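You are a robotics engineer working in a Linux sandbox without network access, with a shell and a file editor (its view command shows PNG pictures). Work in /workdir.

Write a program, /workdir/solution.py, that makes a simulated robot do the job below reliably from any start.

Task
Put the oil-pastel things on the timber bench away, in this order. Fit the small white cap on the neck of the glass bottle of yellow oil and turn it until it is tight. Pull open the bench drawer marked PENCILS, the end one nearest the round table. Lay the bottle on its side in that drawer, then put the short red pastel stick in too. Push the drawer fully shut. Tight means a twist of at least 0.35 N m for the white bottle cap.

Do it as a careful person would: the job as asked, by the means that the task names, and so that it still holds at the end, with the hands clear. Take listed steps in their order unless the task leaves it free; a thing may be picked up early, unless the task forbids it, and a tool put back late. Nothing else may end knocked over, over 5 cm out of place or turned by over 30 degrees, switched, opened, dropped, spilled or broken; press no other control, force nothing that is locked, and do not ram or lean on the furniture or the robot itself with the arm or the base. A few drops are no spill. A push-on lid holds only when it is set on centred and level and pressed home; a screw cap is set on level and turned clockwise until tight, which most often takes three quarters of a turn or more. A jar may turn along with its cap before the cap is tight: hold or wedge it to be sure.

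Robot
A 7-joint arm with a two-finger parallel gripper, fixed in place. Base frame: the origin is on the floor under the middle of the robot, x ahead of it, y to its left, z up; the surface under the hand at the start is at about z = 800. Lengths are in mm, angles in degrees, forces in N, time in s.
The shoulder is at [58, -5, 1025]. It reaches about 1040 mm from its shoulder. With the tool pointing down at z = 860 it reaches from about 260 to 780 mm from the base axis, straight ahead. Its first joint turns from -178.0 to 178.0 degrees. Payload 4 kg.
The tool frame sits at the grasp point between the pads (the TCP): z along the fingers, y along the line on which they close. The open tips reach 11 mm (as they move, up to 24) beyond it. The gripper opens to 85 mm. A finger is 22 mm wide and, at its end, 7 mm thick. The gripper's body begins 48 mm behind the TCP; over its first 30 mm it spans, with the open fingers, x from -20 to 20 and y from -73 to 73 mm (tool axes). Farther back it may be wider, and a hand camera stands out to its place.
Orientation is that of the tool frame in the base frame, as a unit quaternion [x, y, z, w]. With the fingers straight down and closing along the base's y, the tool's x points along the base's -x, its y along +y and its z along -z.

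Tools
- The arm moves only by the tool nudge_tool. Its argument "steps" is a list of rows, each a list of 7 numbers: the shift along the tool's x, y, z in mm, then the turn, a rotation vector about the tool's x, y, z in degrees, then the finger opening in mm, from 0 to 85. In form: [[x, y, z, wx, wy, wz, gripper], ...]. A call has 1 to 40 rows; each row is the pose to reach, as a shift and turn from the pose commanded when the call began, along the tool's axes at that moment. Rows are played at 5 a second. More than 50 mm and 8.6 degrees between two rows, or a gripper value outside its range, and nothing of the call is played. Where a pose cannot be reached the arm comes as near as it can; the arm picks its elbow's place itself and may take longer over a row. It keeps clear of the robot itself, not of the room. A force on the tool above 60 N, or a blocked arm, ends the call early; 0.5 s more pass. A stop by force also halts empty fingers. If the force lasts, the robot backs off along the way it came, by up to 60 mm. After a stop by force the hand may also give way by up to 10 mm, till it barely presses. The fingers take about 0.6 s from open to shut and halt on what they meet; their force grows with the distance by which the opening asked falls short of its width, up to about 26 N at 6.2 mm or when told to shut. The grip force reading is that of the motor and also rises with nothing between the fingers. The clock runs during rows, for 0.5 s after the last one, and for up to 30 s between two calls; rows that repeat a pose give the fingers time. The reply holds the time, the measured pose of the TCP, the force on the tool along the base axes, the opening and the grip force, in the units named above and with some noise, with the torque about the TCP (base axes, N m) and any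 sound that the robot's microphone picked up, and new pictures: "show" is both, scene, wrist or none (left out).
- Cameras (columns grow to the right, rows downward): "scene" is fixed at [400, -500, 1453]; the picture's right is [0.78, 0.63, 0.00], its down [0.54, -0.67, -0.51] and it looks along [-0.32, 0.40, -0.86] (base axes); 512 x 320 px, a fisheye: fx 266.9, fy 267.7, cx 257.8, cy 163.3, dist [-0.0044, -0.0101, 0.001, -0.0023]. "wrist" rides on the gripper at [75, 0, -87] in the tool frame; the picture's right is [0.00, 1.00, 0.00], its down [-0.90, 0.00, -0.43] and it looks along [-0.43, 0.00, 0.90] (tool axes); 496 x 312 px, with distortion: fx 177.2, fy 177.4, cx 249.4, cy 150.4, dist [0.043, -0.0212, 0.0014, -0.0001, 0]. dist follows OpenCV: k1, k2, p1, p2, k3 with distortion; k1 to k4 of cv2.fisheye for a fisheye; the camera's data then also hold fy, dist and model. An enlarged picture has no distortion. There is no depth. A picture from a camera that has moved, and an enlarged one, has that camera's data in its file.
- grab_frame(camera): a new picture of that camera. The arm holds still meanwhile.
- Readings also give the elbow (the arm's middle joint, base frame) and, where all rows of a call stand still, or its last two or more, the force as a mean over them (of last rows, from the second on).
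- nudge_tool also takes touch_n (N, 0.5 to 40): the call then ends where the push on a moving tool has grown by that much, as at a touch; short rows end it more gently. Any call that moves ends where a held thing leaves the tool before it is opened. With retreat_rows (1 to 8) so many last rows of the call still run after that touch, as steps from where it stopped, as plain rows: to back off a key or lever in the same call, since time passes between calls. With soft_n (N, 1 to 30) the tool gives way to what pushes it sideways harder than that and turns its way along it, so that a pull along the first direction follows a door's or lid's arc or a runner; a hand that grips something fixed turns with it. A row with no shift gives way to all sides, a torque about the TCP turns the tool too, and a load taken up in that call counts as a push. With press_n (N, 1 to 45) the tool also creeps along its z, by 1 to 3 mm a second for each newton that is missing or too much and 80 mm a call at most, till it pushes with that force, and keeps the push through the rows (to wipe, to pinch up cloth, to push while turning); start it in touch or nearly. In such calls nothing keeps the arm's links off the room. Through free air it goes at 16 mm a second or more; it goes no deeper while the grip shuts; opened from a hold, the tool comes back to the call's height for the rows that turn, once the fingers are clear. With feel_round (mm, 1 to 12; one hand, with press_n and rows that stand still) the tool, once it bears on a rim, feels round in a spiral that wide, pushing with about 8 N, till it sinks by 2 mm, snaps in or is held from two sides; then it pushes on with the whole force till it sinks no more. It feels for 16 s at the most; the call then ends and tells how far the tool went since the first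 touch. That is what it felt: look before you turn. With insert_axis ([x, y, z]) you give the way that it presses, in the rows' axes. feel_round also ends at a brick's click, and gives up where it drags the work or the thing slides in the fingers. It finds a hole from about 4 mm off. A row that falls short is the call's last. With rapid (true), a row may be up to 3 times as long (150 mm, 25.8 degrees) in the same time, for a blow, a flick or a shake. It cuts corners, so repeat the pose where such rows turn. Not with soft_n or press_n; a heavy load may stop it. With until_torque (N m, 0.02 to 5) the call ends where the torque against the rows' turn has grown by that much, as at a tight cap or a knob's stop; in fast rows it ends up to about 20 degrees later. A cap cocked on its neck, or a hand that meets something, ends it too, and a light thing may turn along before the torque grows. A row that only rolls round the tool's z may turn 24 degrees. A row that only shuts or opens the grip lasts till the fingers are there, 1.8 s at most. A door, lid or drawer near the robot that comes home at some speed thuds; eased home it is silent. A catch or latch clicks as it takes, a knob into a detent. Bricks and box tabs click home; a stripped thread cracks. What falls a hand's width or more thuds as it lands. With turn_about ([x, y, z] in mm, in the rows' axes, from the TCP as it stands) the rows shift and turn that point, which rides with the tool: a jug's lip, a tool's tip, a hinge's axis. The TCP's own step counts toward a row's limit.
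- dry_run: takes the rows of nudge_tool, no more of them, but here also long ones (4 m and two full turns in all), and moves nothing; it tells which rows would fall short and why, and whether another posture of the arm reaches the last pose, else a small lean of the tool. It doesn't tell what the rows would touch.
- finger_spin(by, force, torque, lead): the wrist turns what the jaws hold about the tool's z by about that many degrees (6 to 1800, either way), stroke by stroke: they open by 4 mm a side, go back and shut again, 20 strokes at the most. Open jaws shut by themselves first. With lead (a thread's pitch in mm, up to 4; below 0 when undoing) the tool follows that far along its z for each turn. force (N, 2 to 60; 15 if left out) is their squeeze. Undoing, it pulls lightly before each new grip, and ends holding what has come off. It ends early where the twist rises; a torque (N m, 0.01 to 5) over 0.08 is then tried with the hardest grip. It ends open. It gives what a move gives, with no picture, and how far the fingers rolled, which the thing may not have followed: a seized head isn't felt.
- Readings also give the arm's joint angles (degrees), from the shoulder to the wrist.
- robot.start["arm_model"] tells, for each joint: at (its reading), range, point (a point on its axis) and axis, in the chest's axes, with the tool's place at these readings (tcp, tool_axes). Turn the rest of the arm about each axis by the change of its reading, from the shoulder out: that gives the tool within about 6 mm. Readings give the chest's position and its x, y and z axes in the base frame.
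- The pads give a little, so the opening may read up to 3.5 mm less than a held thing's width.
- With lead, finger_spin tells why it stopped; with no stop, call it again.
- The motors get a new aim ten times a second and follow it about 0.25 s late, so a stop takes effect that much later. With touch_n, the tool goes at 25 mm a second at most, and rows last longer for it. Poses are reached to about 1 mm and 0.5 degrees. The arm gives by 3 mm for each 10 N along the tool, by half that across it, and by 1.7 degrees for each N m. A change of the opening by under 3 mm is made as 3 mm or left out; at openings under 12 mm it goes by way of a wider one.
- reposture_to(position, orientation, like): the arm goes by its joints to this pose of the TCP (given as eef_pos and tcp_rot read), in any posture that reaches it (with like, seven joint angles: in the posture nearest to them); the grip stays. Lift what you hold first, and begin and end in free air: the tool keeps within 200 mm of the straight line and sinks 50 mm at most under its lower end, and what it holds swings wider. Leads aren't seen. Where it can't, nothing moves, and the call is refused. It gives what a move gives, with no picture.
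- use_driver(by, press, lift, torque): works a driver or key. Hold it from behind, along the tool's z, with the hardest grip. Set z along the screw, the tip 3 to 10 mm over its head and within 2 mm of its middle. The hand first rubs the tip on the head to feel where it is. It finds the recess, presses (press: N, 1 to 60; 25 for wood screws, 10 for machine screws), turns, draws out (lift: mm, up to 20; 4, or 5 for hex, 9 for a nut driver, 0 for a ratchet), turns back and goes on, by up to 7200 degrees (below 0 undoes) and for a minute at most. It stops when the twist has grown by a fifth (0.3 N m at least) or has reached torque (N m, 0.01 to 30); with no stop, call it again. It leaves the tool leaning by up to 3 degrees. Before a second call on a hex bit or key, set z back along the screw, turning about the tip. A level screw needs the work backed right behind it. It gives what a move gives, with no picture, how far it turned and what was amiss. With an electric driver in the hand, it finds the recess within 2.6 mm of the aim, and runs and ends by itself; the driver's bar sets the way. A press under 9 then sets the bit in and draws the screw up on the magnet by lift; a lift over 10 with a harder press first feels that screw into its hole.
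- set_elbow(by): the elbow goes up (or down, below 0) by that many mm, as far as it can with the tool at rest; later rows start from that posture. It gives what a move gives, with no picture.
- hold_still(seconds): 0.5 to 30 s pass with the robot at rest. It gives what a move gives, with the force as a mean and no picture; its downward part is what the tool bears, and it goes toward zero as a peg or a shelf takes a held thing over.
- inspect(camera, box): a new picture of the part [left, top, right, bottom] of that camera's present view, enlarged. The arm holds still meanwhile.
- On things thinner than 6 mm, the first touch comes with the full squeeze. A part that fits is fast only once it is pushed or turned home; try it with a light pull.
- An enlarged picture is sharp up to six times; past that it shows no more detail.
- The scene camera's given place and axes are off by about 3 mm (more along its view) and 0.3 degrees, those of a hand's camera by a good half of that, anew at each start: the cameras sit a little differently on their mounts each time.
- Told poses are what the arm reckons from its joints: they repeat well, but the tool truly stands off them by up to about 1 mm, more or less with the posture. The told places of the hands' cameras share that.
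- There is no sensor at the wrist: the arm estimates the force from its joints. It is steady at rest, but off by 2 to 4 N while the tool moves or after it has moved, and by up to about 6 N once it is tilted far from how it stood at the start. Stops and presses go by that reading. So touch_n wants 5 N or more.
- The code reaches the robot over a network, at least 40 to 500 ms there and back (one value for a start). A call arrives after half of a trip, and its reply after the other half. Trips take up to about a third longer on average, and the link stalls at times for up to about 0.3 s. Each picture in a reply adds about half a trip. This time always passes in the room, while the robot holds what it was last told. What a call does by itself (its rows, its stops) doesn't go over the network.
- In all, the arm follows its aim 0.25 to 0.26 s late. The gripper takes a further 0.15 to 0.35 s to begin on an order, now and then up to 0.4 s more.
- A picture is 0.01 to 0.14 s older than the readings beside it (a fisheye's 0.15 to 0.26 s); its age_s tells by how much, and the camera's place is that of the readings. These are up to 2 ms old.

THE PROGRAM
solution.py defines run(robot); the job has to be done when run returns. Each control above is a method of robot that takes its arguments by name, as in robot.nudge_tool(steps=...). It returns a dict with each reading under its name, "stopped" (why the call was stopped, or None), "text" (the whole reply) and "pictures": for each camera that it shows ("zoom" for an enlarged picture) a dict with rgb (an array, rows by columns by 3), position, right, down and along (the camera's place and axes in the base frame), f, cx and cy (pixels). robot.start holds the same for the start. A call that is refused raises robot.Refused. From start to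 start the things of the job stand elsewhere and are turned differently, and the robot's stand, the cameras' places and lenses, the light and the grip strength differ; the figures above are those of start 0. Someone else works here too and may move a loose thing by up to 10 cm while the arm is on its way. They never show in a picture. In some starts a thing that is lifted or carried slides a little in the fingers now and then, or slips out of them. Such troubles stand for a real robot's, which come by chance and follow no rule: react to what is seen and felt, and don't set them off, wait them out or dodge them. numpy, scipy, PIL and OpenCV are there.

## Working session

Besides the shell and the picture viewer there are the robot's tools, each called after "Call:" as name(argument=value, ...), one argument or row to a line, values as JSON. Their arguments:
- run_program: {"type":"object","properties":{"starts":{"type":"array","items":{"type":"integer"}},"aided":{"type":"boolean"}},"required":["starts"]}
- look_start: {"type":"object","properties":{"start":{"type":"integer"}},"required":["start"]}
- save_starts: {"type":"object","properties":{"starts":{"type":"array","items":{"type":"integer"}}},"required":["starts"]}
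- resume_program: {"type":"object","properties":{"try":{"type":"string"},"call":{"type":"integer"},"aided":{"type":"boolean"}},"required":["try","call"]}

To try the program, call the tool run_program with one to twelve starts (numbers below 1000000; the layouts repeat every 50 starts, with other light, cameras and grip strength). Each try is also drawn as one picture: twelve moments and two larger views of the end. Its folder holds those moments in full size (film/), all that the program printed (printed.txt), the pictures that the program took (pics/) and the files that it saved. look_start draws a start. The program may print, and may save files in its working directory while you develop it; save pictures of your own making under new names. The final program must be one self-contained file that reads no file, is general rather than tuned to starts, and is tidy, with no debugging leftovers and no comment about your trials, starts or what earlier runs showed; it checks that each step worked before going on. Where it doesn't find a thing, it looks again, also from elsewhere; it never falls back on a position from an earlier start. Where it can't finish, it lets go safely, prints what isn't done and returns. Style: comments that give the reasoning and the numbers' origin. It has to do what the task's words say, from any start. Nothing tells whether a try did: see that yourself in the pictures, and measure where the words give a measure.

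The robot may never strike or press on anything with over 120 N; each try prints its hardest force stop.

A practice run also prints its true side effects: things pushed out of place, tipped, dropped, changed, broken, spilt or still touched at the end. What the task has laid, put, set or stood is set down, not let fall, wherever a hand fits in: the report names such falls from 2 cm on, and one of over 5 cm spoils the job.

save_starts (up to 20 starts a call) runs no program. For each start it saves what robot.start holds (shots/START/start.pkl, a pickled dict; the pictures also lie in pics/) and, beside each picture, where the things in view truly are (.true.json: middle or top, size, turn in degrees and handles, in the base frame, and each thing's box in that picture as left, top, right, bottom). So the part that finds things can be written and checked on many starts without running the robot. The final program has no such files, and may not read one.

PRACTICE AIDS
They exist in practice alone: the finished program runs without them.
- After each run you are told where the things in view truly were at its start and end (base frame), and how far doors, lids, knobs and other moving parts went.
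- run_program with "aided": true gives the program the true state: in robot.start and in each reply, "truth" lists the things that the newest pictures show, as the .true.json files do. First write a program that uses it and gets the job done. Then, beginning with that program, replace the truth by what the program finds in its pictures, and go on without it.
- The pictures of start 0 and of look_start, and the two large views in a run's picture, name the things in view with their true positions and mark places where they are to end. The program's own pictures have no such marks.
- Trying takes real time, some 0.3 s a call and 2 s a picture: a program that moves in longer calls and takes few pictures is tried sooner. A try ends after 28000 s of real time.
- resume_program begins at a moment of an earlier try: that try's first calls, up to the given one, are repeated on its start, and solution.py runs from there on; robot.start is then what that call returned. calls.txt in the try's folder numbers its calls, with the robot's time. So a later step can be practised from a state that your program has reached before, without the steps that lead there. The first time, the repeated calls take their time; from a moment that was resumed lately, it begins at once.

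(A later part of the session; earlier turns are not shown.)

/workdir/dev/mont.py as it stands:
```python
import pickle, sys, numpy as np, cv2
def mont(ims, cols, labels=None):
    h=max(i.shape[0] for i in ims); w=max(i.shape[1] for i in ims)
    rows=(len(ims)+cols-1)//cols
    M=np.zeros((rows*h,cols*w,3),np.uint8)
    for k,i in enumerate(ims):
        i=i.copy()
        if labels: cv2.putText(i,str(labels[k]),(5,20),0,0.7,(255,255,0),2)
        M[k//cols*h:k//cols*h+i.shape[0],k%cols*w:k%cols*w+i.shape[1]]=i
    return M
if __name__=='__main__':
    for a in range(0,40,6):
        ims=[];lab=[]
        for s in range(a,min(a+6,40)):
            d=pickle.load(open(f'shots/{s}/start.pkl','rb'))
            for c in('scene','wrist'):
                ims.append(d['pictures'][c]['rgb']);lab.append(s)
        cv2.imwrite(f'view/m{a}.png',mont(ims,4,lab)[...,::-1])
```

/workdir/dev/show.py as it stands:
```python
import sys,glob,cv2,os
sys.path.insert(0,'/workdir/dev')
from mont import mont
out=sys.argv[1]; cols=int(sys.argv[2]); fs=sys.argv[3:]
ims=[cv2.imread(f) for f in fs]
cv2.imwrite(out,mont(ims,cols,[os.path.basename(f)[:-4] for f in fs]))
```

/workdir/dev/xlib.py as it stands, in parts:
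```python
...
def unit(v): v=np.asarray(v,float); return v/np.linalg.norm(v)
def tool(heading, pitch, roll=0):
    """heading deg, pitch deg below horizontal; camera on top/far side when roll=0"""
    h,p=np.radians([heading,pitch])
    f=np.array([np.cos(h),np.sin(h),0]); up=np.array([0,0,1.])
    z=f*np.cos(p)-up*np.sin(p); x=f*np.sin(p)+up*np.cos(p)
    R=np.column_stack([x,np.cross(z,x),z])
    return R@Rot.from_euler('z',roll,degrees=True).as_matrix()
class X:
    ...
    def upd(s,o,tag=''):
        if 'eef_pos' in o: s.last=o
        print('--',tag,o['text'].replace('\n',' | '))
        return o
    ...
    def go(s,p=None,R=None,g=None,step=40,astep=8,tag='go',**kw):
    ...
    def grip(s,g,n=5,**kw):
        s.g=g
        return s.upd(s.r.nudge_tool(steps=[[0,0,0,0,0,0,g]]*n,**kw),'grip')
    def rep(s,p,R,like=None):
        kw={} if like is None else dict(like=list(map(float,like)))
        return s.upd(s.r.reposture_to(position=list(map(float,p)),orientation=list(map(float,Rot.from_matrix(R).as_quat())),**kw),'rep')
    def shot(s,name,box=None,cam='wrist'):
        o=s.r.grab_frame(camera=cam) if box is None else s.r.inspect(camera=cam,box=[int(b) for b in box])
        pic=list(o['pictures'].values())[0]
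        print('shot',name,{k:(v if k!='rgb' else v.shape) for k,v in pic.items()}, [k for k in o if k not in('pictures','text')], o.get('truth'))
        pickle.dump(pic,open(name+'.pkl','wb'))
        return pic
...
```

View /workdir/view/a.png

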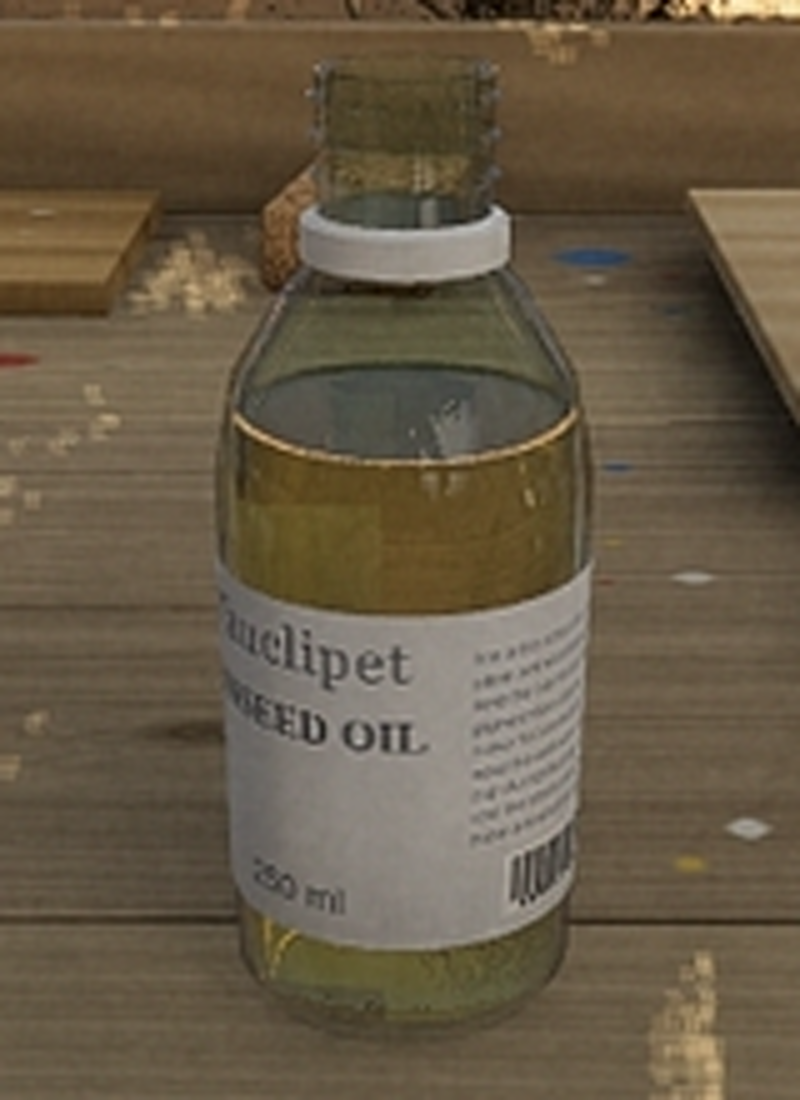

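```bash
cd /workdir; cat > dev/e2.py <<'E'
def T(x,name):
    o=x.r.grab_frame(camera='wrist')
    print('TRUTH',[t for t in o.get('truth',[]) if 'drawer' not in t['name'] and 'pastel' not in t['name']])
def run(robot):
    x=X(robot)
    cap=np.array([630,-50,811.]); b=np.array([591,-234,871.])
    R=tool(0,90,180)
    x.go([630,-50,950],R,g=60)
    x.shot('a')
    x.go([630,-50,827],R,g=60,step=25)
    x.shot('b')
    x.grip(0)
    x.shot('c')
    x.go([630,-50,1000],R)
    x.go([591,-234,1000],R)
    x.shot('d')
    x.go([591,-234,976],R)
    x.shot('e')
    x.go([591,-234,940],R,step=3,touch_n=6)
    x.shot('f')
    x.upd(robot.nudge_tool(steps=[[0,0,0,0,0,0,0]]*10,press_n=10),'press')
    T(x,'')
    x.upd(robot.nudge_tool(steps=[[0,0,0,0,0,6*k,0] for k in range(1,16)],press_n=10,until_torque=0.5),'turn')
    T(x,'')
    x.upd(robot.nudge_tool(steps=[[0,0,0,0,0,6*k,0] for k in range(1,16)],press_n=10,until_torque=0.5),'turn')
    T(x,'')
E
cat dev/xlib.py dev/e2.py > solution.py
```

```text
(no output)
```

Call:
run_program(
  starts=[15],
  aided=true,
)

```text
start 15: the program ran to its end; ended at 28 s after 19 calls; force stops 0; side effects: oil bottle/cap is still touched; picture: runs/005_start15/film.png
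truly, at the start (base frame, mm): linseed oil bottle middle [591.0, -234.0, 871.0], turned 172.0 degrees; pencils drawer middle [697.0, -233.0, 670.0], slid to 0.0 (shut 0.0, open 340.0); dark red pastel middle [812.0, -126.0, 806.0], turned 171.0 degrees; white bottle cap middle [630.0, -50.0, 811.0], turned -90.0 degrees
truly, at the end (base frame, mm): linseed oil bottle middle [594.0, -236.0, 876.0], turned 170.0 degrees; pencils drawer middle [697.0, -233.0, 670.0], slid to 0.0 (shut 0.0, open 340.0); dark red pastel middle [812.0, -126.0, 806.0], turned 171.0 degrees; white bottle cap middle [591.0, -235.0, 942.0], turned -150.0 degrees; raw linen canvas middle [875.0, -550.0, 809.0], turned -88.0 degrees
truly, parts that move: pencils drawer slides from 0 (shut) to 340 (open) mm: 0 at the start, 0 to 0 on the way, 0 at the end
4.0, 871.0], 'size': [58.0, 57.0, 143.0], 'yaw': 173.0, 'tilt': 0, 'foot_top_z': [800.0, 943.0]}, {'name': 'white bottle cap', 'centre': [592.0, -234.0, 938.0], 'size': [34.0, 34.0, 22.0], 'yaw': -90.0, 'tilt': 0, 'foot_top_z': [927.0, 950.0]}, {'name': 'raw linen canvas', 'centre': [875.0, -550.0, 809.0], 'size': [240.0, 180.0, 18.0], 'yaw': -88.0, 'tilt': 0, 'foot_top_z': [800.0, 818.0]}]
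-- turn time: 25.7 | eef_pos: [590.5, -234.8, 947.7] | tcp_rot: [0.501, 0.866, -0.001, -0.003] | force: [0.8, -1.6, -3.9] | moment: [0.23, 0.23, 0.02] | grip_width: 34.8 | grasp_force: 33.2 | joint angles: [6.5, 70.3, 102.5, 65.6, -76.2, 109.2, -176.5] | elbow: [457.0, 31.9, 1160.9] | out of reach, approached as far as the arm can: row 11 (row 11: joint 6, 7 at its end (1 is at the shoulder); short by 0.0 mm and 6.0 degrees) | joints allow a turn about the tool's z of: [0.0, -350.0] | chest position: [0.1, 0.1, 1024.7] | chest axes: [[1.0, 0.0, -0.0001], [0.0, 1.0, 0.0001], [0.0001, -0.0001, 1.0]]
TRUTH [{'name': 'linseed oil bottle', 'centre': [595.0, -237.0, 877.0], 'size': [58.0, 57.0, 143.0], 'yaw': 171.0, 'tilt': 3, 'foot_top_z': [804.0, 950.0]}, {'name': 'white bottle cap', 'centre': [592.0, -236.0, 943.0], 'size': [34.0, 34.0, 22.0], 'yaw': -150.0, 'tilt': 3, 'foot_top_z': [931.0, 955.0]}, {'name': 'raw linen canvas', 'centre': [875.0, -550.0, 809.0], 'size': [240.0, 180.0, 18.0], 'yaw': -88.0, 'tilt': 0, 'foot_top_z': [800.0, 818.0]}]
-- turn time: 27.2 | eef_pos: [590.1, -233.6, 948.5] | tcp_rot: [0.501, 0.866, 0.0, -0.001] | force: [1.5, -1.3, -3.3] | moment: [0.22, 0.3, -0.06] | grip_width: 34.4 | grasp_force: 34.0 | joint angles: [5.0, 76.2, 114.1, 66.0, -86.3, 117.4, -175.2] | elbow: [470.0, 20.9, 1118.9] | out of reach, approached as far as the arm can: row 1 (row 1: joint 6, 7 at its end (1 is at the shoulder); short by 0.0 mm and 6.0 degrees) | joints allow a turn about the tool's z of: [0.0, -350.0] | chest position: [0.1, 0.2, 1024.7] | chest axes: [[1.0, 0.0, -0.0001], [0.0, 1.0, 0.0], [0.0001, 0.0, 1.0]]
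TRUTH [{'name': 'linseed oil bottle', 'centre': [594.0, -236.0, 876.0], 'size': [58.0, 57.0, 143.0], 'yaw': 170.0, 'tilt': 3, 'foot_top_z': [803.0, 949.0]}, {'name': 'white bottle cap', 'centre': [591.0, -235.0, 942.0], 'size': [34.0, 34.0, 22.0], 'yaw': -150.0, 'tilt': 3, 'foot_top_z': [930.0, 954.0]}, {'name': 'raw linen canvas', 'centre': [875.0, -550.0, 809.0], 'size': [240.0, 180.0, 18.0], 'yaw': -88.0, 'tilt': 0, 'foot_top_z': [800.0, 818.0]}]
```

```bash
cd /workdir; cat > dev/pr.sh <<'E'
#!/bin/bash
grep -E '^(--|TRUTH|Trace|  File|[A-Za-z]*Error)' $1/printed.txt | sed -E 's/ \| chest position.*axes: \[\[[^|]*\]\]//; s/ \| elbow: [^|]*//; s/\{.name.: .raw linen[^}]*\}//; s/.size.: \[[^]]*\], //g' | cut -c1-${2:-600}
E
chmod +x dev/pr.sh; dev/pr.sh runs/005_start15; python3 dev/show.py view/a.png 3 runs/005_start15/pics/*wrist*.png
```

```text
-- go time: 2.7 | eef_pos: [630.9, -49.3, 951.1] | tcp_rot: [0.0, 1.0, 0.0, 0.0] | force: [0.0, -0.7, 0.1] | moment: [-0.01, 0.09, -0.08] | grip_width: 60.4 | grasp_force: 0.0 | joint angles: [25.4, 55.2, 74.9, 67.6, -52.4, 91.0, -142.2]| joints allow a turn about the tool's z of: [40.0, -360.0]
-- go time: 5.0 | eef_pos: [628.8, -50.2, 826.6] | tcp_rot: [0.0, 1.0, 0.0, 0.0] | force: [0.5, 0.0, 0.3] | moment: [0.02, 0.19, 0.03] | grip_width: 60.4 | grasp_force: 0.2 | joint angles: [26.3, 63.8, 70.3, 77.9, -59.5, 78.3, -136.3]| joints allow a turn about the tool's z of: [40.0, -360.0]
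-- grip time: 8.7 | eef_pos: [629.3, -50.1, 826.7] | tcp_rot: [0.0, 1.0, 0.0, 0.0] | force: [0.2, -0.5, 1.9] | mean force: [0.04, -0.43, 0.13] | moment: [0.05, 0.12, -0.03] | grip_width: 34.4 | grasp_force: 33.6 | joint angles: [26.3, 63.8, 70.3, 77.8, -59.5, 78.3, -136.3]| joints allow a turn about the tool's z of: [40.0, -360.0]
-- go time: 11.3 | eef_pos: [629.4, -50.9, 999.9] | tcp_rot: [0.0, 1.0, 0.0, 0.0] | force: [0.6, -1.0, 0.4] | moment: [0.19, 0.22, -0.09] | grip_width: 34.4 | grasp_force: 33.6 | joint angles: [23.8, 52.2, 75.5, 61.7, -50.3, 96.6, -144.7]| joints allow a turn about the tool's z of: [30.0, -350.0]
-- go time: 13.1 | eef_pos: [591.8, -233.0, 999.0] | tcp_rot: [-0.001, 1.0, 0.001, 0.0] | force: [1.0, -0.9, 0.0] | moment: [0.02, 0.16, -0.02] | grip_width: 34.4 | grasp_force: 33.3 | joint angles: [3.6, 52.3, 73.1, 59.2, -49.8, 96.7, -127.7]| joints allow a turn about the tool's z of: [50.0, -330.0]
-- go time: 15.5 | eef_pos: [590.4, -234.3, 975.7] | tcp_rot: [0.0, 1.0, 0.0, 0.0] | force: [0.9, -0.8, -0.5] | moment: [0.14, 0.13, 0.08] | grip_width: 34.4 | grasp_force: 33.9 | joint angles: [4.4, 53.4, 72.6, 62.6, -50.1, 93.5, -126.3]| joints allow a turn about the tool's z of: [50.0, -330.0]
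-- go time: 18.8 | eef_pos: [590.7, -234.3, 954.6] | tcp_rot: [0.0, 1.0, 0.0, 0.0] | force: [-1.2, -0.7, 0.1] | moment: [0.0, -0.18, 0.06] | grip_width: 34.4 | grasp_force: 34.0 | joint angles: [5.1, 54.9, 72.9, 65.1, -51.5, 91.3, -125.0]| joints allow a turn about the tool's z of: [50.0, -350.0] | stopped in row 10: the force on the tool changed by as much as was asked; the commanded pose now lies on the row's line, as far along as the tool got
-- press time: 22.1 | eef_pos: [590.6, -234.5, 954.6] | tcp_rot: [0.0, 1.0, 0.0, 0.001] | force: [-1.6, 0.5, 9.1] | mean force: [-2.0, 0.42, 9.17] | moment: [0.01, -0.02, 0.08] | grip_width: 34.4 | grasp_force: 34.2 | joint angles: [5.1, 54.8, 72.8, 65.3, -51.4, 91.1, -124.9]| joints allow a turn about the tool's z of: [50.0, -350.0]
TRUTH [{'name': 'linseed oil bottle', 'centre': [592.0, -234.0, 871.0], 'yaw': 173.0, 'tilt': 0, 'foot_top_z': [800.0, 943.0]}, {'name': 'white bottle cap', 'centre': [592.0, -234.0, 938.0], 'yaw': -90.0, 'tilt': 0, 'foot_top_z': [927.0, 950.0]}, ]
-- turn time: 25.7 | eef_pos: [590.5, -234.8, 947.7] | tcp_rot: [0.501, 0.866, -0.001, -0.003] | force: [0.8, -1.6, -3.9] | moment: [0.23, 0.23, 0.02] | grip_width: 34.8 | grasp_force: 33.2 | joint angles: [6.5, 70.3, 102.5, 65.6, -76.2, 109.2, -176.5]| out of reach, approached as far as the arm can: row 11 (row 11: joint 6, 7 at its end (1 is at the shoulder); short by 0.0 mm and 6.0 degrees) | joints allow a turn about the tool's z of: [0.0, -350.0]
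TRUTH [{'name': 'linseed oil bottle', 'centre': [595.0, -237.0, 877.0], 'yaw': 171.0, 'tilt': 3, 'foot_top_z': [804.0, 950.0]}, {'name': 'white bottle cap', 'centre': [592.0, -236.0, 943.0], 'yaw': -150.0, 'tilt': 3, 'foot_top_z': [931.0, 955.0]}, ]
-- turn time: 27.2 | eef_pos: [590.1, -233.6, 948.5] | tcp_rot: [0.501, 0.866, 0.0, -0.001] | force: [1.5, -1.3, -3.3] | moment: [0.22, 0.3, -0.06] | grip_width: 34.4 | grasp_force: 34.0 | joint angles: [5.0, 76.2, 114.1, 66.0, -86.3, 117.4, -175.2]| out of reach, approached as far as the arm can: row 1 (row 1: joint 6, 7 at its end (1 is at the shoulder); short by 0.0 mm and 6.0 degrees) | joints allow a turn about the tool's z of: [0.0, -350.0]
TRUTH [{'name': 'linseed oil bottle', 'centre': [594.0, -236.0, 876.0], 'yaw': 170.0, 'tilt': 3, 'foot_top_z': [803.0, 949.0]}, {'name': 'white bottle cap', 'centre': [591.0, -235.0, 942.0], 'yaw': -150.0, 'tilt': 3, 'foot_top_z': [930.0, 954.0]}, ]
```

View /workdir/view/a.png

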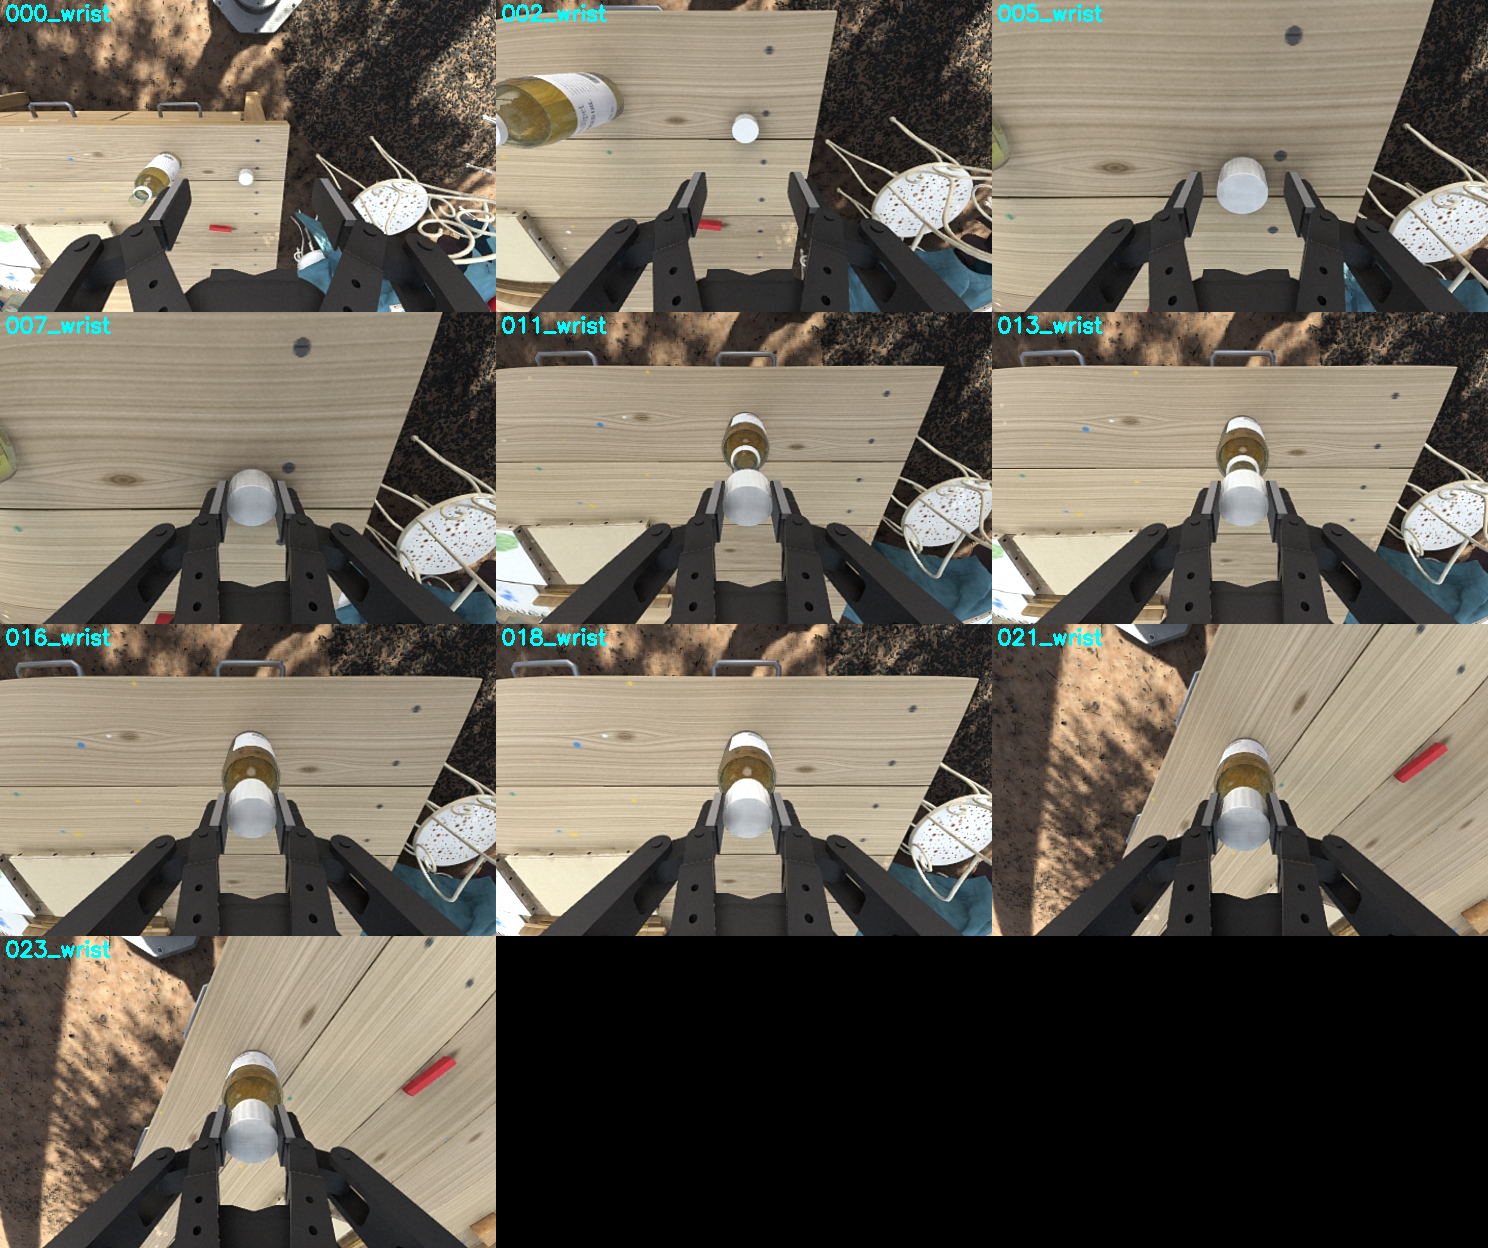

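```bash
cd /workdir; cat > dev/kin.py <<'E'
class Kin:
    def __init__(s,start):
        m=start['arm_model']
        C=np.array(start['chest axes']).T; c=np.array(start['chest position'])
        s.at=np.radians(m['at']); s.lim=np.array(m['range'],float)
        s.pt=np.array(m['point'])@C.T+c; s.ax=np.array([unit(a) for a in np.array(m['axis'])@C.T])
        s.tcp=C@np.array(m['tcp'])+c; s.R0=C@np.array(m['tool_axes']).T
        s.K=np.array([np.cross(np.eye(3),a) for a in s.ax]); s.K2=s.K@s.K
    def fk(s,q):
        d=np.radians(np.atleast_2d(q))-s.at; n=len(d)
        R=np.tile(np.eye(3),(n,1,1)); t=np.zeros((n,3)); P=np.empty((n,7,3)); A=np.empty((n,7,3))
        for j in range(7):
            P[:,j]=R@s.pt[j]+t; A[:,j]=R@s.ax[j]
            R=R@(np.eye(3)+np.sin(d[:,j])[:,None,None]*s.K[j]+(1-np.cos(d[:,j]))[:,None,None]*s.K2[j])
            t=P[:,j]-R@s.pt[j]
        return R@s.tcp+t,R@s.R0,P,A
    def ik(s,p,R,q,iters=40):
        q=np.array(np.atleast_2d(q),float); W=300.
        for i in range(iters+1):
            tp,tR,P,A=s.fk(q)
            e=np.concatenate([p-tp,W*Rot.from_matrix(R@tR.transpose(0,2,1)).as_rotvec()],1)
            err=np.linalg.norm(e,axis=1)
            if i==iters or err.max()<0.3: break
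            J=np.concatenate([np.cross(A,tp[:,None]-P),W*A],2).transpose(0,2,1)
            dq=np.degrees((J.transpose(0,2,1)@np.linalg.solve(J@J.transpose(0,2,1)+100*np.eye(6),e[...,None]))[...,0])
            dq*=np.minimum(1,25/(np.abs(dq).max(1,keepdims=True)+1e-9))
            q=np.clip(q+dq,s.lim[:,0],s.lim[:,1])
        return q,err
    def margin(s,q): return np.minimum(q-s.lim[:,0],s.lim[:,1]-q)
E
cat > dev/t1.py <<'E'
exec(open('dev/xlib.py').read()); exec(open('dev/kin.py').read())
import time
st=pickle.load(open('shots/15/start.pkl','rb')); k=Kin(st)
print(k.fk([5.1, 54.8, 72.8, 65.3, -51.4, 91.1, -124.9])[:2])
print(np.round(k.fk(np.zeros(7))[2][0]),np.round(k.fk(np.zeros(7))[3][0],3),k.fk(np.zeros(7))[:2])
for roll in (0,-90,-170,170,90):
    t=time.time()
    q,e=k.ik(np.array([591,-234,1000.]),tool(0,90,roll),[[-20,40,0,70,0,80,j] for j in(-120,0,120)])
    print(roll,np.round(q),e,time.time()-t)
E
python3 dev/t1.py
```

```text
(array([[ 590.6255089 , -234.72660787,  954.45144936]]), array([[[-9.99997729e-01,  8.79169859e-04,  1.98506632e-03],
        [ 8.77004642e-04,  9.99999585e-01, -1.00075162e-03],
        [-1.98567354e-03, -9.98947997e-04, -9.99997954e-01]]]))
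[[ 6.000e+01  0.000e+00  8.960e+02]
 [ 6.000e+01 -5.000e+00  1.025e+03]
 [ 6.000e+01 -1.200e+01  1.235e+03]
 [ 6.000e+01 -5.000e+00  1.446e+03]
 [ 6.000e+01  1.000e+00  1.654e+03]
 [ 6.000e+01  1.000e+00  1.760e+03]
 [ 6.000e+01  2.000e+00  1.927e+03]] [[ 0.  0.  1.]
 [ 0.  1.  0.]
 [-0.  0. -1.]
 [ 0.  1.  0.]
 [-0. -0. -1.]
 [ 0.  1.  0.]
 [-0. -0. -1.]] (array([[6.00347766e+01, 1.53172030e+00, 2.06939436e+03]]), array([[[-1.00000001e+00, -3.37778436e-04,  1.90310194e-04],
        [ 3.37958489e-04, -1.00000041e+00,  9.93346449e-07],
        [ 1.90039791e-04,  9.97593131e-07,  1.00000041e+00]]]))
0 [[-38.  43. -33.  57.  22.  85.  11.]
 [-26.  40.  -5.  57.   3.  83.  22.]
 [-13.  40.  24.  58. -16.  84.  33.]] [3.92431734e-03 3.08240702e-11 1.72606927e-06] 0.010309696197509766
-90 [[   3.   70.  113.   58.  -83.  117. -175.]
 [ -35.   42.  -26.   57.   17.   84.  104.]
 [ -23.   40.    3.   58.   -2.   83.  115.]] [1.78168828e+02 3.18183136e-13 2.56165993e-13] 0.027677536010742188
-170 [[ -18.   40.   13.   58.   -8.   83. -161.]
 [  -6.   43.   40.   59.  -26.   87. -150.]
 [ -43.   47.  -46.   56.   32.   88.  175.]] [4.65013877e-13 5.13624358e-13 2.53253588e+00] 0.02396106719970703
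170 [[ -20.   40.    8.   58.   -5.   83. -143.]
 [  -8.   42.   36.   58.  -23.   86. -132.]
 [ -49.   64.  -93.   56.   70.  107.  175.]] [2.78859943e-13 9.74580369e-14 2.30817949e+01] 0.023446321487426758
90 [[ -29.   40.  -12.   57.    8.   83.  -71.]
 [ -16.   40.   17.   58.  -11.   83.  -59.]
 [ -45.   74. -116.   53.   90.  117.  175.]] [2.46711994e-13 2.90819466e-13 4.33663405e+02] 0.02249884605407715
```

```bash
cd /workdir; cat > dev/e2.py <<'E'
def T(x,name=''):
    o=x.r.grab_frame(camera='wrist')
    print('TRUTH',[t for t in o.get('truth',[]) if 'bottle' in t['name']])
def run(robot):
    x=X(robot); k=Kin(robot.start)
    R=tool(0,90,-125)
    q,e=k.ik(np.array([630,-50,1050.]),R,[-5,40,0,70,0,80,140])
    x.rep([630,-50,1050],R,q[0])
    x.go([630,-50,900],R,g=60)
    x.go([630,-50,827],R,g=60,step=25)
    x.go([630,-50,827],R,g=60,step=25)
    x.grip(0)
    x.go([630,-50,1000],R)
    x.go([591,-234,1000],R)
    x.go([591,-234,976],R)
    x.go([591,-234,972],R)
    x.go([591,-234,940],R,step=3,touch_n=6)
    x.upd(robot.nudge_tool(steps=[[0,0,0,0,0,0,0]]*10,press_n=6),'press')
    T(x,'')
    for i in range(10):
        o=x.upd(robot.nudge_tool(steps=[[0,0,0,0,0,6*k,0] for k in range(1,6)],press_n=6,until_torque=0.5),'turn')
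        T(x,'')
E
cat dev/xlib.py dev/kin.py dev/e2.py > solution.py
```

```text
(no output)
```

Call:
run_program(
  starts=[15],
  aided=true,
)

```text
start 15: the program ran to its end; ended at 57 s after 32 calls; force stops 0; side effects: oil bottle/cap is still touched; picture: runs/006_start15/film.png
truly, at the start (base frame, mm): linseed oil bottle middle [591.0, -234.0, 871.0], turned 172.0 degrees; pencils drawer middle [697.0, -233.0, 670.0], slid to 0.0 (shut 0.0, open 340.0); dark red pastel middle [812.0, -126.0, 806.0], turned 171.0 degrees; white bottle cap middle [630.0, -50.0, 811.0], turned -90.0 degrees
truly, at the end (base frame, mm): linseed oil bottle middle [591.0, -233.0, 871.0], turned 119.0 degrees; pencils drawer middle [697.0, -233.0, 670.0], slid to 0.0 (shut 0.0, open 340.0); dark red pastel middle [812.0, -126.0, 806.0], turned 171.0 degrees; white bottle cap middle [591.0, -233.0, 936.0], turned -30.0 degrees; raw linen canvas middle [875.0, -550.0, 809.0], turned -88.0 degrees
truly, parts that move: pencils drawer slides from 0 (shut) to 340 (open) mm: 0 at the start, 0 to 0 on the way, 0 at the end
 [58.0, 57.0, 143.0], 'yaw': 160.0, 'tilt': 0, 'foot_top_z': [800.0, 943.0]}, {'name': 'white bottle cap', 'centre': [591.0, -235.0, 936.0], 'size': [34.0, 34.0, 22.0], 'yaw': 60.0, 'tilt': 0, 'foot_top_z': [925.0, 948.0]}]
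-- turn time: 51.4 | eef_pos: [591.1, -235.2, 952.6] | tcp_rot: [-0.537, 0.844, 0.0, -0.002] | force: [-0.2, -1.4, 6.5] | moment: [0.22, 0.2, 0.05] | grip_width: 34.4 | grasp_force: 34.0 | joint angles: [-1.1, 47.3, 50.8, 64.7, -34.8, 82.6, -69.0] | elbow: [371.9, -13.9, 1306.2] | joints allow a turn about the tool's z of: [120.0, -290.0] | chest position: [-0.1, 0.2, 1024.7] | chest axes: [[1.0, 0.0, 0.0001], [0.0, 1.0, 0.0], [-0.0001, 0.0, 1.0]]
TRUTH [{'name': 'linseed oil bottle', 'centre': [591.0, -235.0, 872.0], 'size': [58.0, 57.0, 143.0], 'yaw': 159.0, 'tilt': 0, 'foot_top_z': [800.0, 943.0]}, {'name': 'white bottle cap', 'centre': [591.0, -235.0, 936.0], 'size': [34.0, 34.0, 22.0], 'yaw': 30.0, 'tilt': 0, 'foot_top_z': [925.0, 947.0]}]
-- turn time: 53.8 | eef_pos: [590.2, -233.3, 952.4] | tcp_rot: [-0.301, 0.954, 0.004, -0.004] | force: [-1.2, 1.2, 6.6] | moment: [0.26, 0.25, 0.0] | grip_width: 34.4 | grasp_force: 33.6 | joint angles: [0.6, 49.1, 56.3, 64.5, -38.9, 84.9, -96.7] | elbow: [381.9, -4.9, 1295.8] | joints allow a turn about the tool's z of: [90.0, -320.0] | chest position: [-0.2, 0.3, 1024.7] | chest axes: [[1.0, 0.0, 0.0002], [0.0, 1.0, -0.0001], [-0.0002, 0.0001, 1.0]]
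TRUTH [{'name': 'linseed oil bottle', 'centre': [590.0, -233.0, 872.0], 'size': [58.0, 57.0, 143.0], 'yaw': 147.0, 'tilt': 0, 'foot_top_z': [800.0, 943.0]}, {'name': 'white bottle cap', 'centre': [590.0, -233.0, 936.0], 'size': [34.0, 34.0, 22.0], 'yaw': 0.0, 'tilt': 0, 'foot_top_z': [925.0, 947.0]}]
-- turn time: 56.2 | eef_pos: [591.1, -233.6, 952.4] | tcp_rot: [-0.045, 0.999, 0.001, -0.001] | force: [-0.2, 0.1, 5.6] | moment: [0.53, 0.21, 0.07] | grip_width: 34.4 | grasp_force: 34.2 | joint angles: [2.4, 50.7, 61.6, 65.0, -43.0, 86.4, -124.2] | elbow: [389.1, 5.1, 1287.2] | joints allow a turn about the tool's z of: [60.0, -350.0] | chest position: [-0.1, 0.3, 1024.7] | chest axes: [[1.0, 0.0, 0.0001], [0.0, 1.0, -0.0001], [-0.0001, 0.0001, 1.0]]
TRUTH [{'name': 'linseed oil bottle', 'centre': [591.0, -233.0, 871.0], 'size': [58.0, 57.0, 143.0], 'yaw': 119.0, 'tilt': 0, 'foot_top_z': [800.0, 943.0]}, {'name': 'white bottle cap', 'centre': [591.0, -233.0, 936.0], 'size': [34.0, 34.0, 22.0], 'yaw': -30.0, 'tilt': 0, 'foot_top_z': [925.0, 947.0]}]
```

```bash
cd /workdir; dev/pr.sh runs/006_start15 | sed -E 's/joints allow[^|]*//; s/tcp_rot[^|]*\|//'; cat runs/006_start15/calls.txt | head -14
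```

```text
-- rep time: 14.3 | eef_pos: [630.3, -50.4, 1049.7] |  force: [0.6, -0.9, -1.7] | moment: [0.1, 0.13, 0.06] | grip_width: 85.2 | grasp_force: 0.1 | joint angles: [-4.6, 38.0, 1.3, 51.4, -0.8, 90.8, 130.6]
-- go time: 16.0 | eef_pos: [630.6, -49.2, 900.3] |  force: [1.3, -1.8, -1.0] | moment: [0.26, 0.26, -0.02] | grip_width: 60.4 | grasp_force: 0.2 | joint angles: [-5.2, 42.4, -0.2, 71.2, 0.2, 66.2, 130.0]| 
-- go time: 17.6 | eef_pos: [629.6, -49.9, 826.7] |  force: [0.6, -1.1, -0.6] | moment: [0.04, 0.17, 0.01] | grip_width: 60.0 | grasp_force: 0.0 | joint angles: [-4.9, 47.3, 0.6, 76.3, -0.5, 56.2, 130.6]| 
-- go time: 18.6 | eef_pos: [629.7, -50.3, 826.7] |  force: [0.4, -1.1, -0.6] | moment: [0.04, 0.17, 0.04] | grip_width: 60.0 | grasp_force: 0.1 | joint angles: [-4.9, 47.3, 0.6, 76.3, -0.5, 56.2, 130.6]| 
-- grip time: 21.1 | eef_pos: [630.6, -50.4, 827.9] |  force: [0.4, -0.9, 0.3] | mean force: [0.36, -1.02, 0.18] | moment: [0.16, 0.1, 0.01] | grip_width: 34.4 | grasp_force: 33.6 | joint angles: [-4.9, 47.3, 0.5, 76.1, -0.5, 56.4, 130.6]| 
-- go time: 23.1 | eef_pos: [630.4, -50.2, 999.9] |  force: [-0.4, -1.1, 0.3] | moment: [0.13, -0.11, 0.03] | grip_width: 34.4 | grasp_force: 34.2 | joint angles: [-4.6, 38.6, 1.2, 59.5, -0.7, 82.1, 130.7]| 
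-- go time: 24.9 | eef_pos: [591.0, -234.3, 998.7] |  force: [1.5, -0.9, -0.7] | moment: [0.04, 0.35, 0.0] | grip_width: 34.4 | grasp_force: 33.3 | joint angles: [-23.8, 39.9, 0.4, 57.2, -0.4, 83.1, 149.3]| 
-- go time: 25.9 | eef_pos: [591.4, -234.3, 977.5] |  force: [0.3, -0.3, 0.0] | moment: [0.0, 0.1, 0.05] | grip_width: 34.4 | grasp_force: 33.5 | joint angles: [-23.9, 40.0, 0.3, 61.0, -0.3, 78.7, 149.1]| 
-- go time: 27.0 | eef_pos: [591.4, -232.8, 970.8] |  force: [1.6, -0.3, 1.0] | moment: [0.03, 0.31, 0.13] | grip_width: 34.4 | grasp_force: 33.6 | joint angles: [-23.8, 40.2, 0.2, 61.9, -0.2, 77.7, 149.0]| 
-- go time: 29.6 | eef_pos: [590.8, -233.5, 955.3] |  force: [-0.6, -0.4, -1.0] | moment: [0.18, 0.02, 0.08] | grip_width: 34.4 | grasp_force: 33.5 | joint angles: [-22.9, 40.9, 1.6, 63.4, -0.7, 75.8, 149.4]| | stopped in row 9: the force on the tool changed by as much as was asked; the commanded pose now lies on the row's line, as far along as the tool got
-- press time: 32.5 | eef_pos: [590.8, -233.7, 955.3] |  force: [-2.3, 0.0, 6.1] | mean force: [-2.16, -0.02, 5.61] | moment: [0.23, 0.1, 0.08] | grip_width: 34.4 | grasp_force: 33.9 | joint angles: [-23.0, 40.9, 1.5, 63.4, -0.7, 75.7, 149.4]| 
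TRUTH [{'name': 'linseed oil bottle', 'centre': [590.0, -233.0, 872.0], 'yaw': 173.0, 'tilt': 0, 'foot_top_z': [800.0, 943.0]}, {'name': 'white bottle cap', 'centre': [591.0, -233.0, 939.0], 'yaw': -90.0, 'tilt': 0, 'foot_top_z': [927.0, 950.0]}]
-- turn time: 34.9 | eef_pos: [590.9, -234.2, 954.8] |  force: [-0.9, -0.6, 6.9] | moment: [0.16, 0.12, 0.04] | grip_width: 34.4 | grasp_force: 33.9 | joint angles: [-20.0, 41.1, 7.8, 63.3, -4.9, 76.2, 122.3]| 
TRUTH [{'name': 'linseed oil bottle', 'centre': [590.0, -233.0, 872.0], 'yaw': 172.0, 'tilt': 0, 'foot_top_z': [800.0, 943.0]}, {'name': 'white bottle cap', 'centre': [591.0, -233.0, 938.0], 'yaw': -120.0, 'tilt': 0, 'foot_top_z': [927.0, 949.0]}]
-- turn time: 37.3 | eef_pos: [590.8, -233.1, 954.4] |  force: [-1.3, 1.4, 5.5] | moment: [0.07, 0.21, 0.04] | grip_width: 34.4 | grasp_force: 33.9 | joint angles: [-16.9, 41.0, 14.1, 64.2, -9.3, 75.8, 94.9]| 
TRUTH [{'name': 'linseed oil bottle', 'centre': [591.0, -232.0, 872.0], 'yaw': 169.0, 'tilt': 0, 'foot_top_z': [800.0, 943.0]}, {'name': 'white bottle cap', 'centre': [591.0, -233.0, 938.0], 'yaw': -150.0, 'tilt': 0, 'foot_top_z': [927.0, 949.0]}]
-- turn time: 39.6 | eef_pos: [591.2, -234.6, 954.3] |  force: [0.9, -0.7, 6.2] | moment: [0.17, 0.2, -0.05] | grip_width: 34.4 | grasp_force: 33.8 | joint angles: [-13.9, 41.5, 20.4, 64.3, -13.5, 76.2, 67.6]| 
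TRUTH [{'name': 'linseed oil bottle', 'centre': [592.0, -234.0, 872.0], 'yaw': 163.0, 'tilt': 0, 'foot_top_z': [800.0, 943.0]}, {'name': 'white bottle cap', 'centre': [592.0, -234.0, 938.0], 'yaw': -180.0, 'tilt': 0, 'foot_top_z': [927.0, 949.0]}]
-- turn time: 42.0 | eef_pos: [591.3, -234.8, 953.9] |  force: [-0.1, -1.4, 5.0] | moment: [0.19, 0.05, 0.1] | grip_width: 34.4 | grasp_force: 33.9 | joint angles: [-11.1, 42.4, 26.7, 64.0, -17.8, 77.5, 40.4]| 
TRUTH [{'name': 'linseed oil bottle', 'centre': [592.0, -234.0, 872.0], 'yaw': 162.0, 'tilt': 0, 'foot_top_z': [800.0, 943.0]}, {'name': 'white bottle cap', 'centre': [592.0, -234.0, 937.0], 'yaw': 150.0, 'tilt': 0, 'foot_top_z': [926.0, 948.0]}]
-- turn time: 44.3 | eef_pos: [590.9, -234.2, 953.4] |  force: [0.6, -2.1, 6.2] | moment: [0.18, 0.3, 0.13] | grip_width: 34.4 | grasp_force: 33.7 | joint angles: [-8.3, 43.2, 32.8, 64.4, -22.1, 78.2, 13.4]| 
TRUTH [{'name': 'linseed oil bottle', 'centre': [592.0, -234.0, 872.0], 'yaw': 162.0, 'tilt': 0, 'foot_top_z': [800.0, 943.0]}, {'name': 'white bottle cap', 'centre': [592.0, -234.0, 937.0], 'yaw': 120.0, 'tilt': 0, 'foot_top_z': [926.0, 948.0]}]
-- turn time: 46.7 | eef_pos: [590.5, -234.7, 953.2] |  force: [0.5, -1.2, 5.4] | moment: [0.13, 0.07, 0.05] | grip_width: 34.4 | grasp_force: 33.6 | joint angles: [-5.7, 44.2, 39.0, 64.9, -26.4, 79.1, -13.8]| 
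TRUTH [{'name': 'linseed oil bottle', 'centre': [592.0, -235.0, 872.0], 'yaw': 160.0, 'tilt': 0, 'foot_top_z': [800.0, 943.0]}, {'name': 'white bottle cap', 'centre': [591.0, -235.0, 937.0], 'yaw': 90.0, 'tilt': 0, 'foot_top_z': [926.0, 948.0]}]
-- turn time: 49.1 | eef_pos: [590.4, -234.4, 952.9] |  force: [0.0, -2.0, 6.2] | moment: [0.25, 0.21, 0.01] | grip_width: 34.4 | grasp_force: 33.5 | joint angles: [-3.1, 45.6, 45.1, 64.9, -30.5, 80.6, -41.4]| 
TRUTH [{'name': 'linseed oil bottle', 'centre': [591.0, -235.0, 872.0], 'yaw': 160.0, 'tilt': 0, 'foot_top_z': [800.0, 943.0]}, {'name': 'white bottle cap', 'centre': [591.0, -235.0, 936.0], 'yaw': 60.0, 'tilt': 0, 'foot_top_z': [925.0, 948.0]}]
-- turn time: 51.4 | eef_pos: [591.1, -235.2, 952.6] |  force: [-0.2, -1.4, 6.5] | moment: [0.22, 0.2, 0.05] | grip_width: 34.4 | grasp_force: 34.0 | joint angles: [-1.1, 47.3, 50.8, 64.7, -34.8, 82.6, -69.0]| 
TRUTH [{'name': 'linseed oil bottle', 'centre': [591.0, -235.0, 872.0], 'yaw': 159.0, 'tilt': 0, 'foot_top_z': [800.0, 943.0]}, {'name': 'white bottle cap', 'centre': [591.0, -235.0, 936.0], 'yaw': 30.0, 'tilt': 0, 'foot_top_z': [925.0, 947.0]}]
-- turn time: 53.8 | eef_pos: [590.2, -233.3, 952.4] |  force: [-1.2, 1.2, 6.6] | moment: [0.26, 0.25, 0.0] | grip_width: 34.4 | grasp_force: 33.6 | joint angles: [0.6, 49.1, 56.3, 64.5, -38.9, 84.9, -96.7]| 
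TRUTH [{'name': 'linseed oil bottle', 'centre': [590.0, -233.0, 872.0], 'yaw': 147.0, 'tilt': 0, 'foot_top_z': [800.0, 943.0]}, {'name': 'white bottle cap', 'centre': [590.0, -233.0, 936.0], 'yaw': 0.0, 'tilt': 0, 'foot_top_z': [925.0, 947.0]}]
-- turn time: 56.2 | eef_pos: [591.1, -233.6, 952.4] |  force: [-0.2, 0.1, 5.6] | moment: [0.53, 0.21, 0.07] | grip_width: 34.4 | grasp_force: 34.2 | joint angles: [2.4, 50.7, 61.6, 65.0, -43.0, 86.4, -124.2]| 
TRUTH [{'name': 'linseed oil bottle', 'centre': [591.0, -233.0, 871.0], 'yaw': 119.0, 'tilt': 0, 'foot_top_z': [800.0, 943.0]}, {'name': 'white bottle cap', 'centre': [591.0, -233.0, 936.0], 'yaw': -30.0, 'tilt': 0, 'foot_top_z': [925.0, 947.0]}]
1 14.3 s reposture_to
2 16.0 s nudge_tool
3 17.6 s nudge_tool
4 18.6 s nudge_tool
5 21.1 s nudge_tool
6 23.1 s nudge_tool
7 24.9 s nudge_tool
8 25.9 s nudge_tool
9 27.0 s nudge_tool
10 29.6 s nudge_tool
11 32.5 s nudge_tool
12 32.8 s grab_frame
13 34.9 s nudge_tool
14 35.2 s grab_frame
```

```bash
cd /workdir; cat > dev/e3.py <<'E'
def T(x,name=''):
    o=x.last
    print('TRUTH',[(t['name'][:8],t['centre'],t['yaw'],t['tilt']) for t in x.r.grab_frame(camera='wrist').get('truth',[]) if 'bottle' in t['name']])
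def run(robot):
    x=X(robot); k=Kin(robot.start); x.g=0
    x.upd(robot.hold_still(seconds=1),'hold')
    x.grip(50)
    x.go([590,-233,953],tool(0,90,-125),astep=8)
    x.go([590,-233,953],tool(0,90,-125),astep=8)
    x.grip(0)
    for P in (10,15,20,25,30,35):
        x.upd(robot.nudge_tool(steps=[[0,0,0,0,0,0,0]]*10,press_n=P),f'press{P}')
        T(x)
        for i in range(2):
            o=x.upd(robot.nudge_tool(steps=[[0,0,0,0,0,2*k,0] for k in range(1,11)],press_n=P),'turn')
            T(x)
E
cat dev/xlib.py dev/kin.py dev/e3.py > solution.py
```

```text
(no output)
```

Call:
resume_program(
  try="runs/006_start15",
  call=29,
  aided=true,
)

```text
start 15: the program ran to its end; ended at 105 s after 41 calls; force stops 0; side effects: oil bottle/cap is still touched; picture: runs/007_start15/film.png
truly, at the start (base frame, mm): linseed oil bottle middle [591.0, -234.0, 871.0], turned 172.0 degrees; pencils drawer middle [697.0, -233.0, 670.0], slid to 0.0 (shut 0.0, open 340.0); dark red pastel middle [812.0, -126.0, 806.0], turned 171.0 degrees; white bottle cap middle [630.0, -50.0, 811.0], turned -90.0 degrees
truly, at the end (base frame, mm): linseed oil bottle middle [582.0, -233.0, 873.0], turned 140.0 degrees; pencils drawer middle [697.0, -233.0, 670.0], slid to 0.0 (shut 0.0, open 340.0); dark red pastel middle [812.0, -126.0, 806.0], turned 171.0 degrees; white bottle cap middle [579.0, -232.0, 937.0], turned -8.0 degrees
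truly, parts that move: pencils drawer slides from 0 (shut) to 340 (open) mm: 0 at the start, 0 to 0 on the way, 0 at the end
15.3, 70.5, -86.0, 116.9, -175.5] | elbow: [469.0, 31.1, 1119.1] | out of reach, approached as far as the arm can: row 1 (row 1: joint 6, 7 at its end (1 is at the shoulder); short by 0.0 mm and 2.0 degrees) | joints allow a turn about the tool's z of: [0.0, -350.0] | chest position: [-0.4, 0.4, 1024.7] | chest axes: [[1.0, 0.0, 0.0004], [0.0, 1.0, -0.0002], [-0.0004, 0.0002, 1.0]]
TRUTH [('linseed ', [584.0, -233.0, 872.0], 140.0, 2), ('white bo', [582.0, -233.0, 937.0], -8.0, 2)]
-- press35 time: 101.3 | eef_pos: [580.6, -232.7, 952.8] | tcp_rot: [0.526, 0.851, 0.003, 0.015] | force: [5.7, -3.1, 35.9] | mean force: [5.54, -3.33, 34.55] | moment: [0.08, -0.14, 0.04] | grip_width: 34.0 | grasp_force: 33.5 | joint angles: [6.4, 76.2, 115.2, 70.5, -85.8, 116.8, -175.4] | elbow: [469.1, 31.1, 1119.9] | joints allow a turn about the tool's z of: [0.0, -350.0] | chest position: [-0.5, 0.4, 1024.7] | chest axes: [[1.0, 0.0, 0.0005], [0.0, 1.0, -0.0002], [-0.0005, 0.0002, 1.0]]
TRUTH [('linseed ', [584.0, -233.0, 872.0], 140.0, 2), ('white bo', [581.0, -232.0, 937.0], -8.0, 2)]
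-- turn time: 102.9 | eef_pos: [579.5, -232.2, 952.7] | tcp_rot: [0.528, 0.849, 0.003, 0.017] | force: [6.3, -3.0, 35.8] | moment: [0.05, -0.16, 0.09] | grip_width: 34.0 | grasp_force: 34.0 | joint angles: [6.4, 76.8, 116.4, 71.1, -86.7, 117.6, -175.5] | elbow: [470.1, 31.0, 1115.0] | out of reach, approached as far as the arm can: row 1 (row 1: joint 6, 7 at its end (1 is at the shoulder); short by 0.0 mm and 2.0 degrees) | joints allow a turn about the tool's z of: [0.0, -350.0] | chest position: [-0.5, 0.4, 1024.7] | chest axes: [[1.0, 0.0, 0.0005], [0.0, 1.0, -0.0002], [-0.0005, 0.0002, 1.0]]
TRUTH [('linseed ', [583.0, -233.0, 873.0], 140.0, 3), ('white bo', [580.0, -232.0, 937.0], -8.0, 3)]
-- turn time: 104.5 | eef_pos: [578.2, -231.9, 953.1] | tcp_rot: [0.532, 0.847, 0.004, 0.019] | force: [6.9, -1.9, 35.3] | moment: [0.05, -0.02, 0.04] | grip_width: 34.0 | grasp_force: 33.7 | joint angles: [6.6, 76.8, 116.5, 71.8, -86.6, 117.5, -175.5] | elbow: [470.0, 33.0, 1115.2] | out of reach, approached as far as the arm can: row 1 (row 1: joint 6, 7 at its end (1 is at the shoulder); short by 0.0 mm and 2.0 degrees) | joints allow a turn about the tool's z of: [0.0, -350.0] | chest position: [-0.5, 0.4, 1024.7] | chest axes: [[1.0, 0.0, 0.0005], [0.0, 1.0, -0.0002], [-0.0005, 0.0002, 1.0]]
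TRUTH [('linseed ', [583.0, -233.0, 873.0], 140.0, 3), ('white bo', [579.0, -232.0, 937.0], -8.0, 3)]
```

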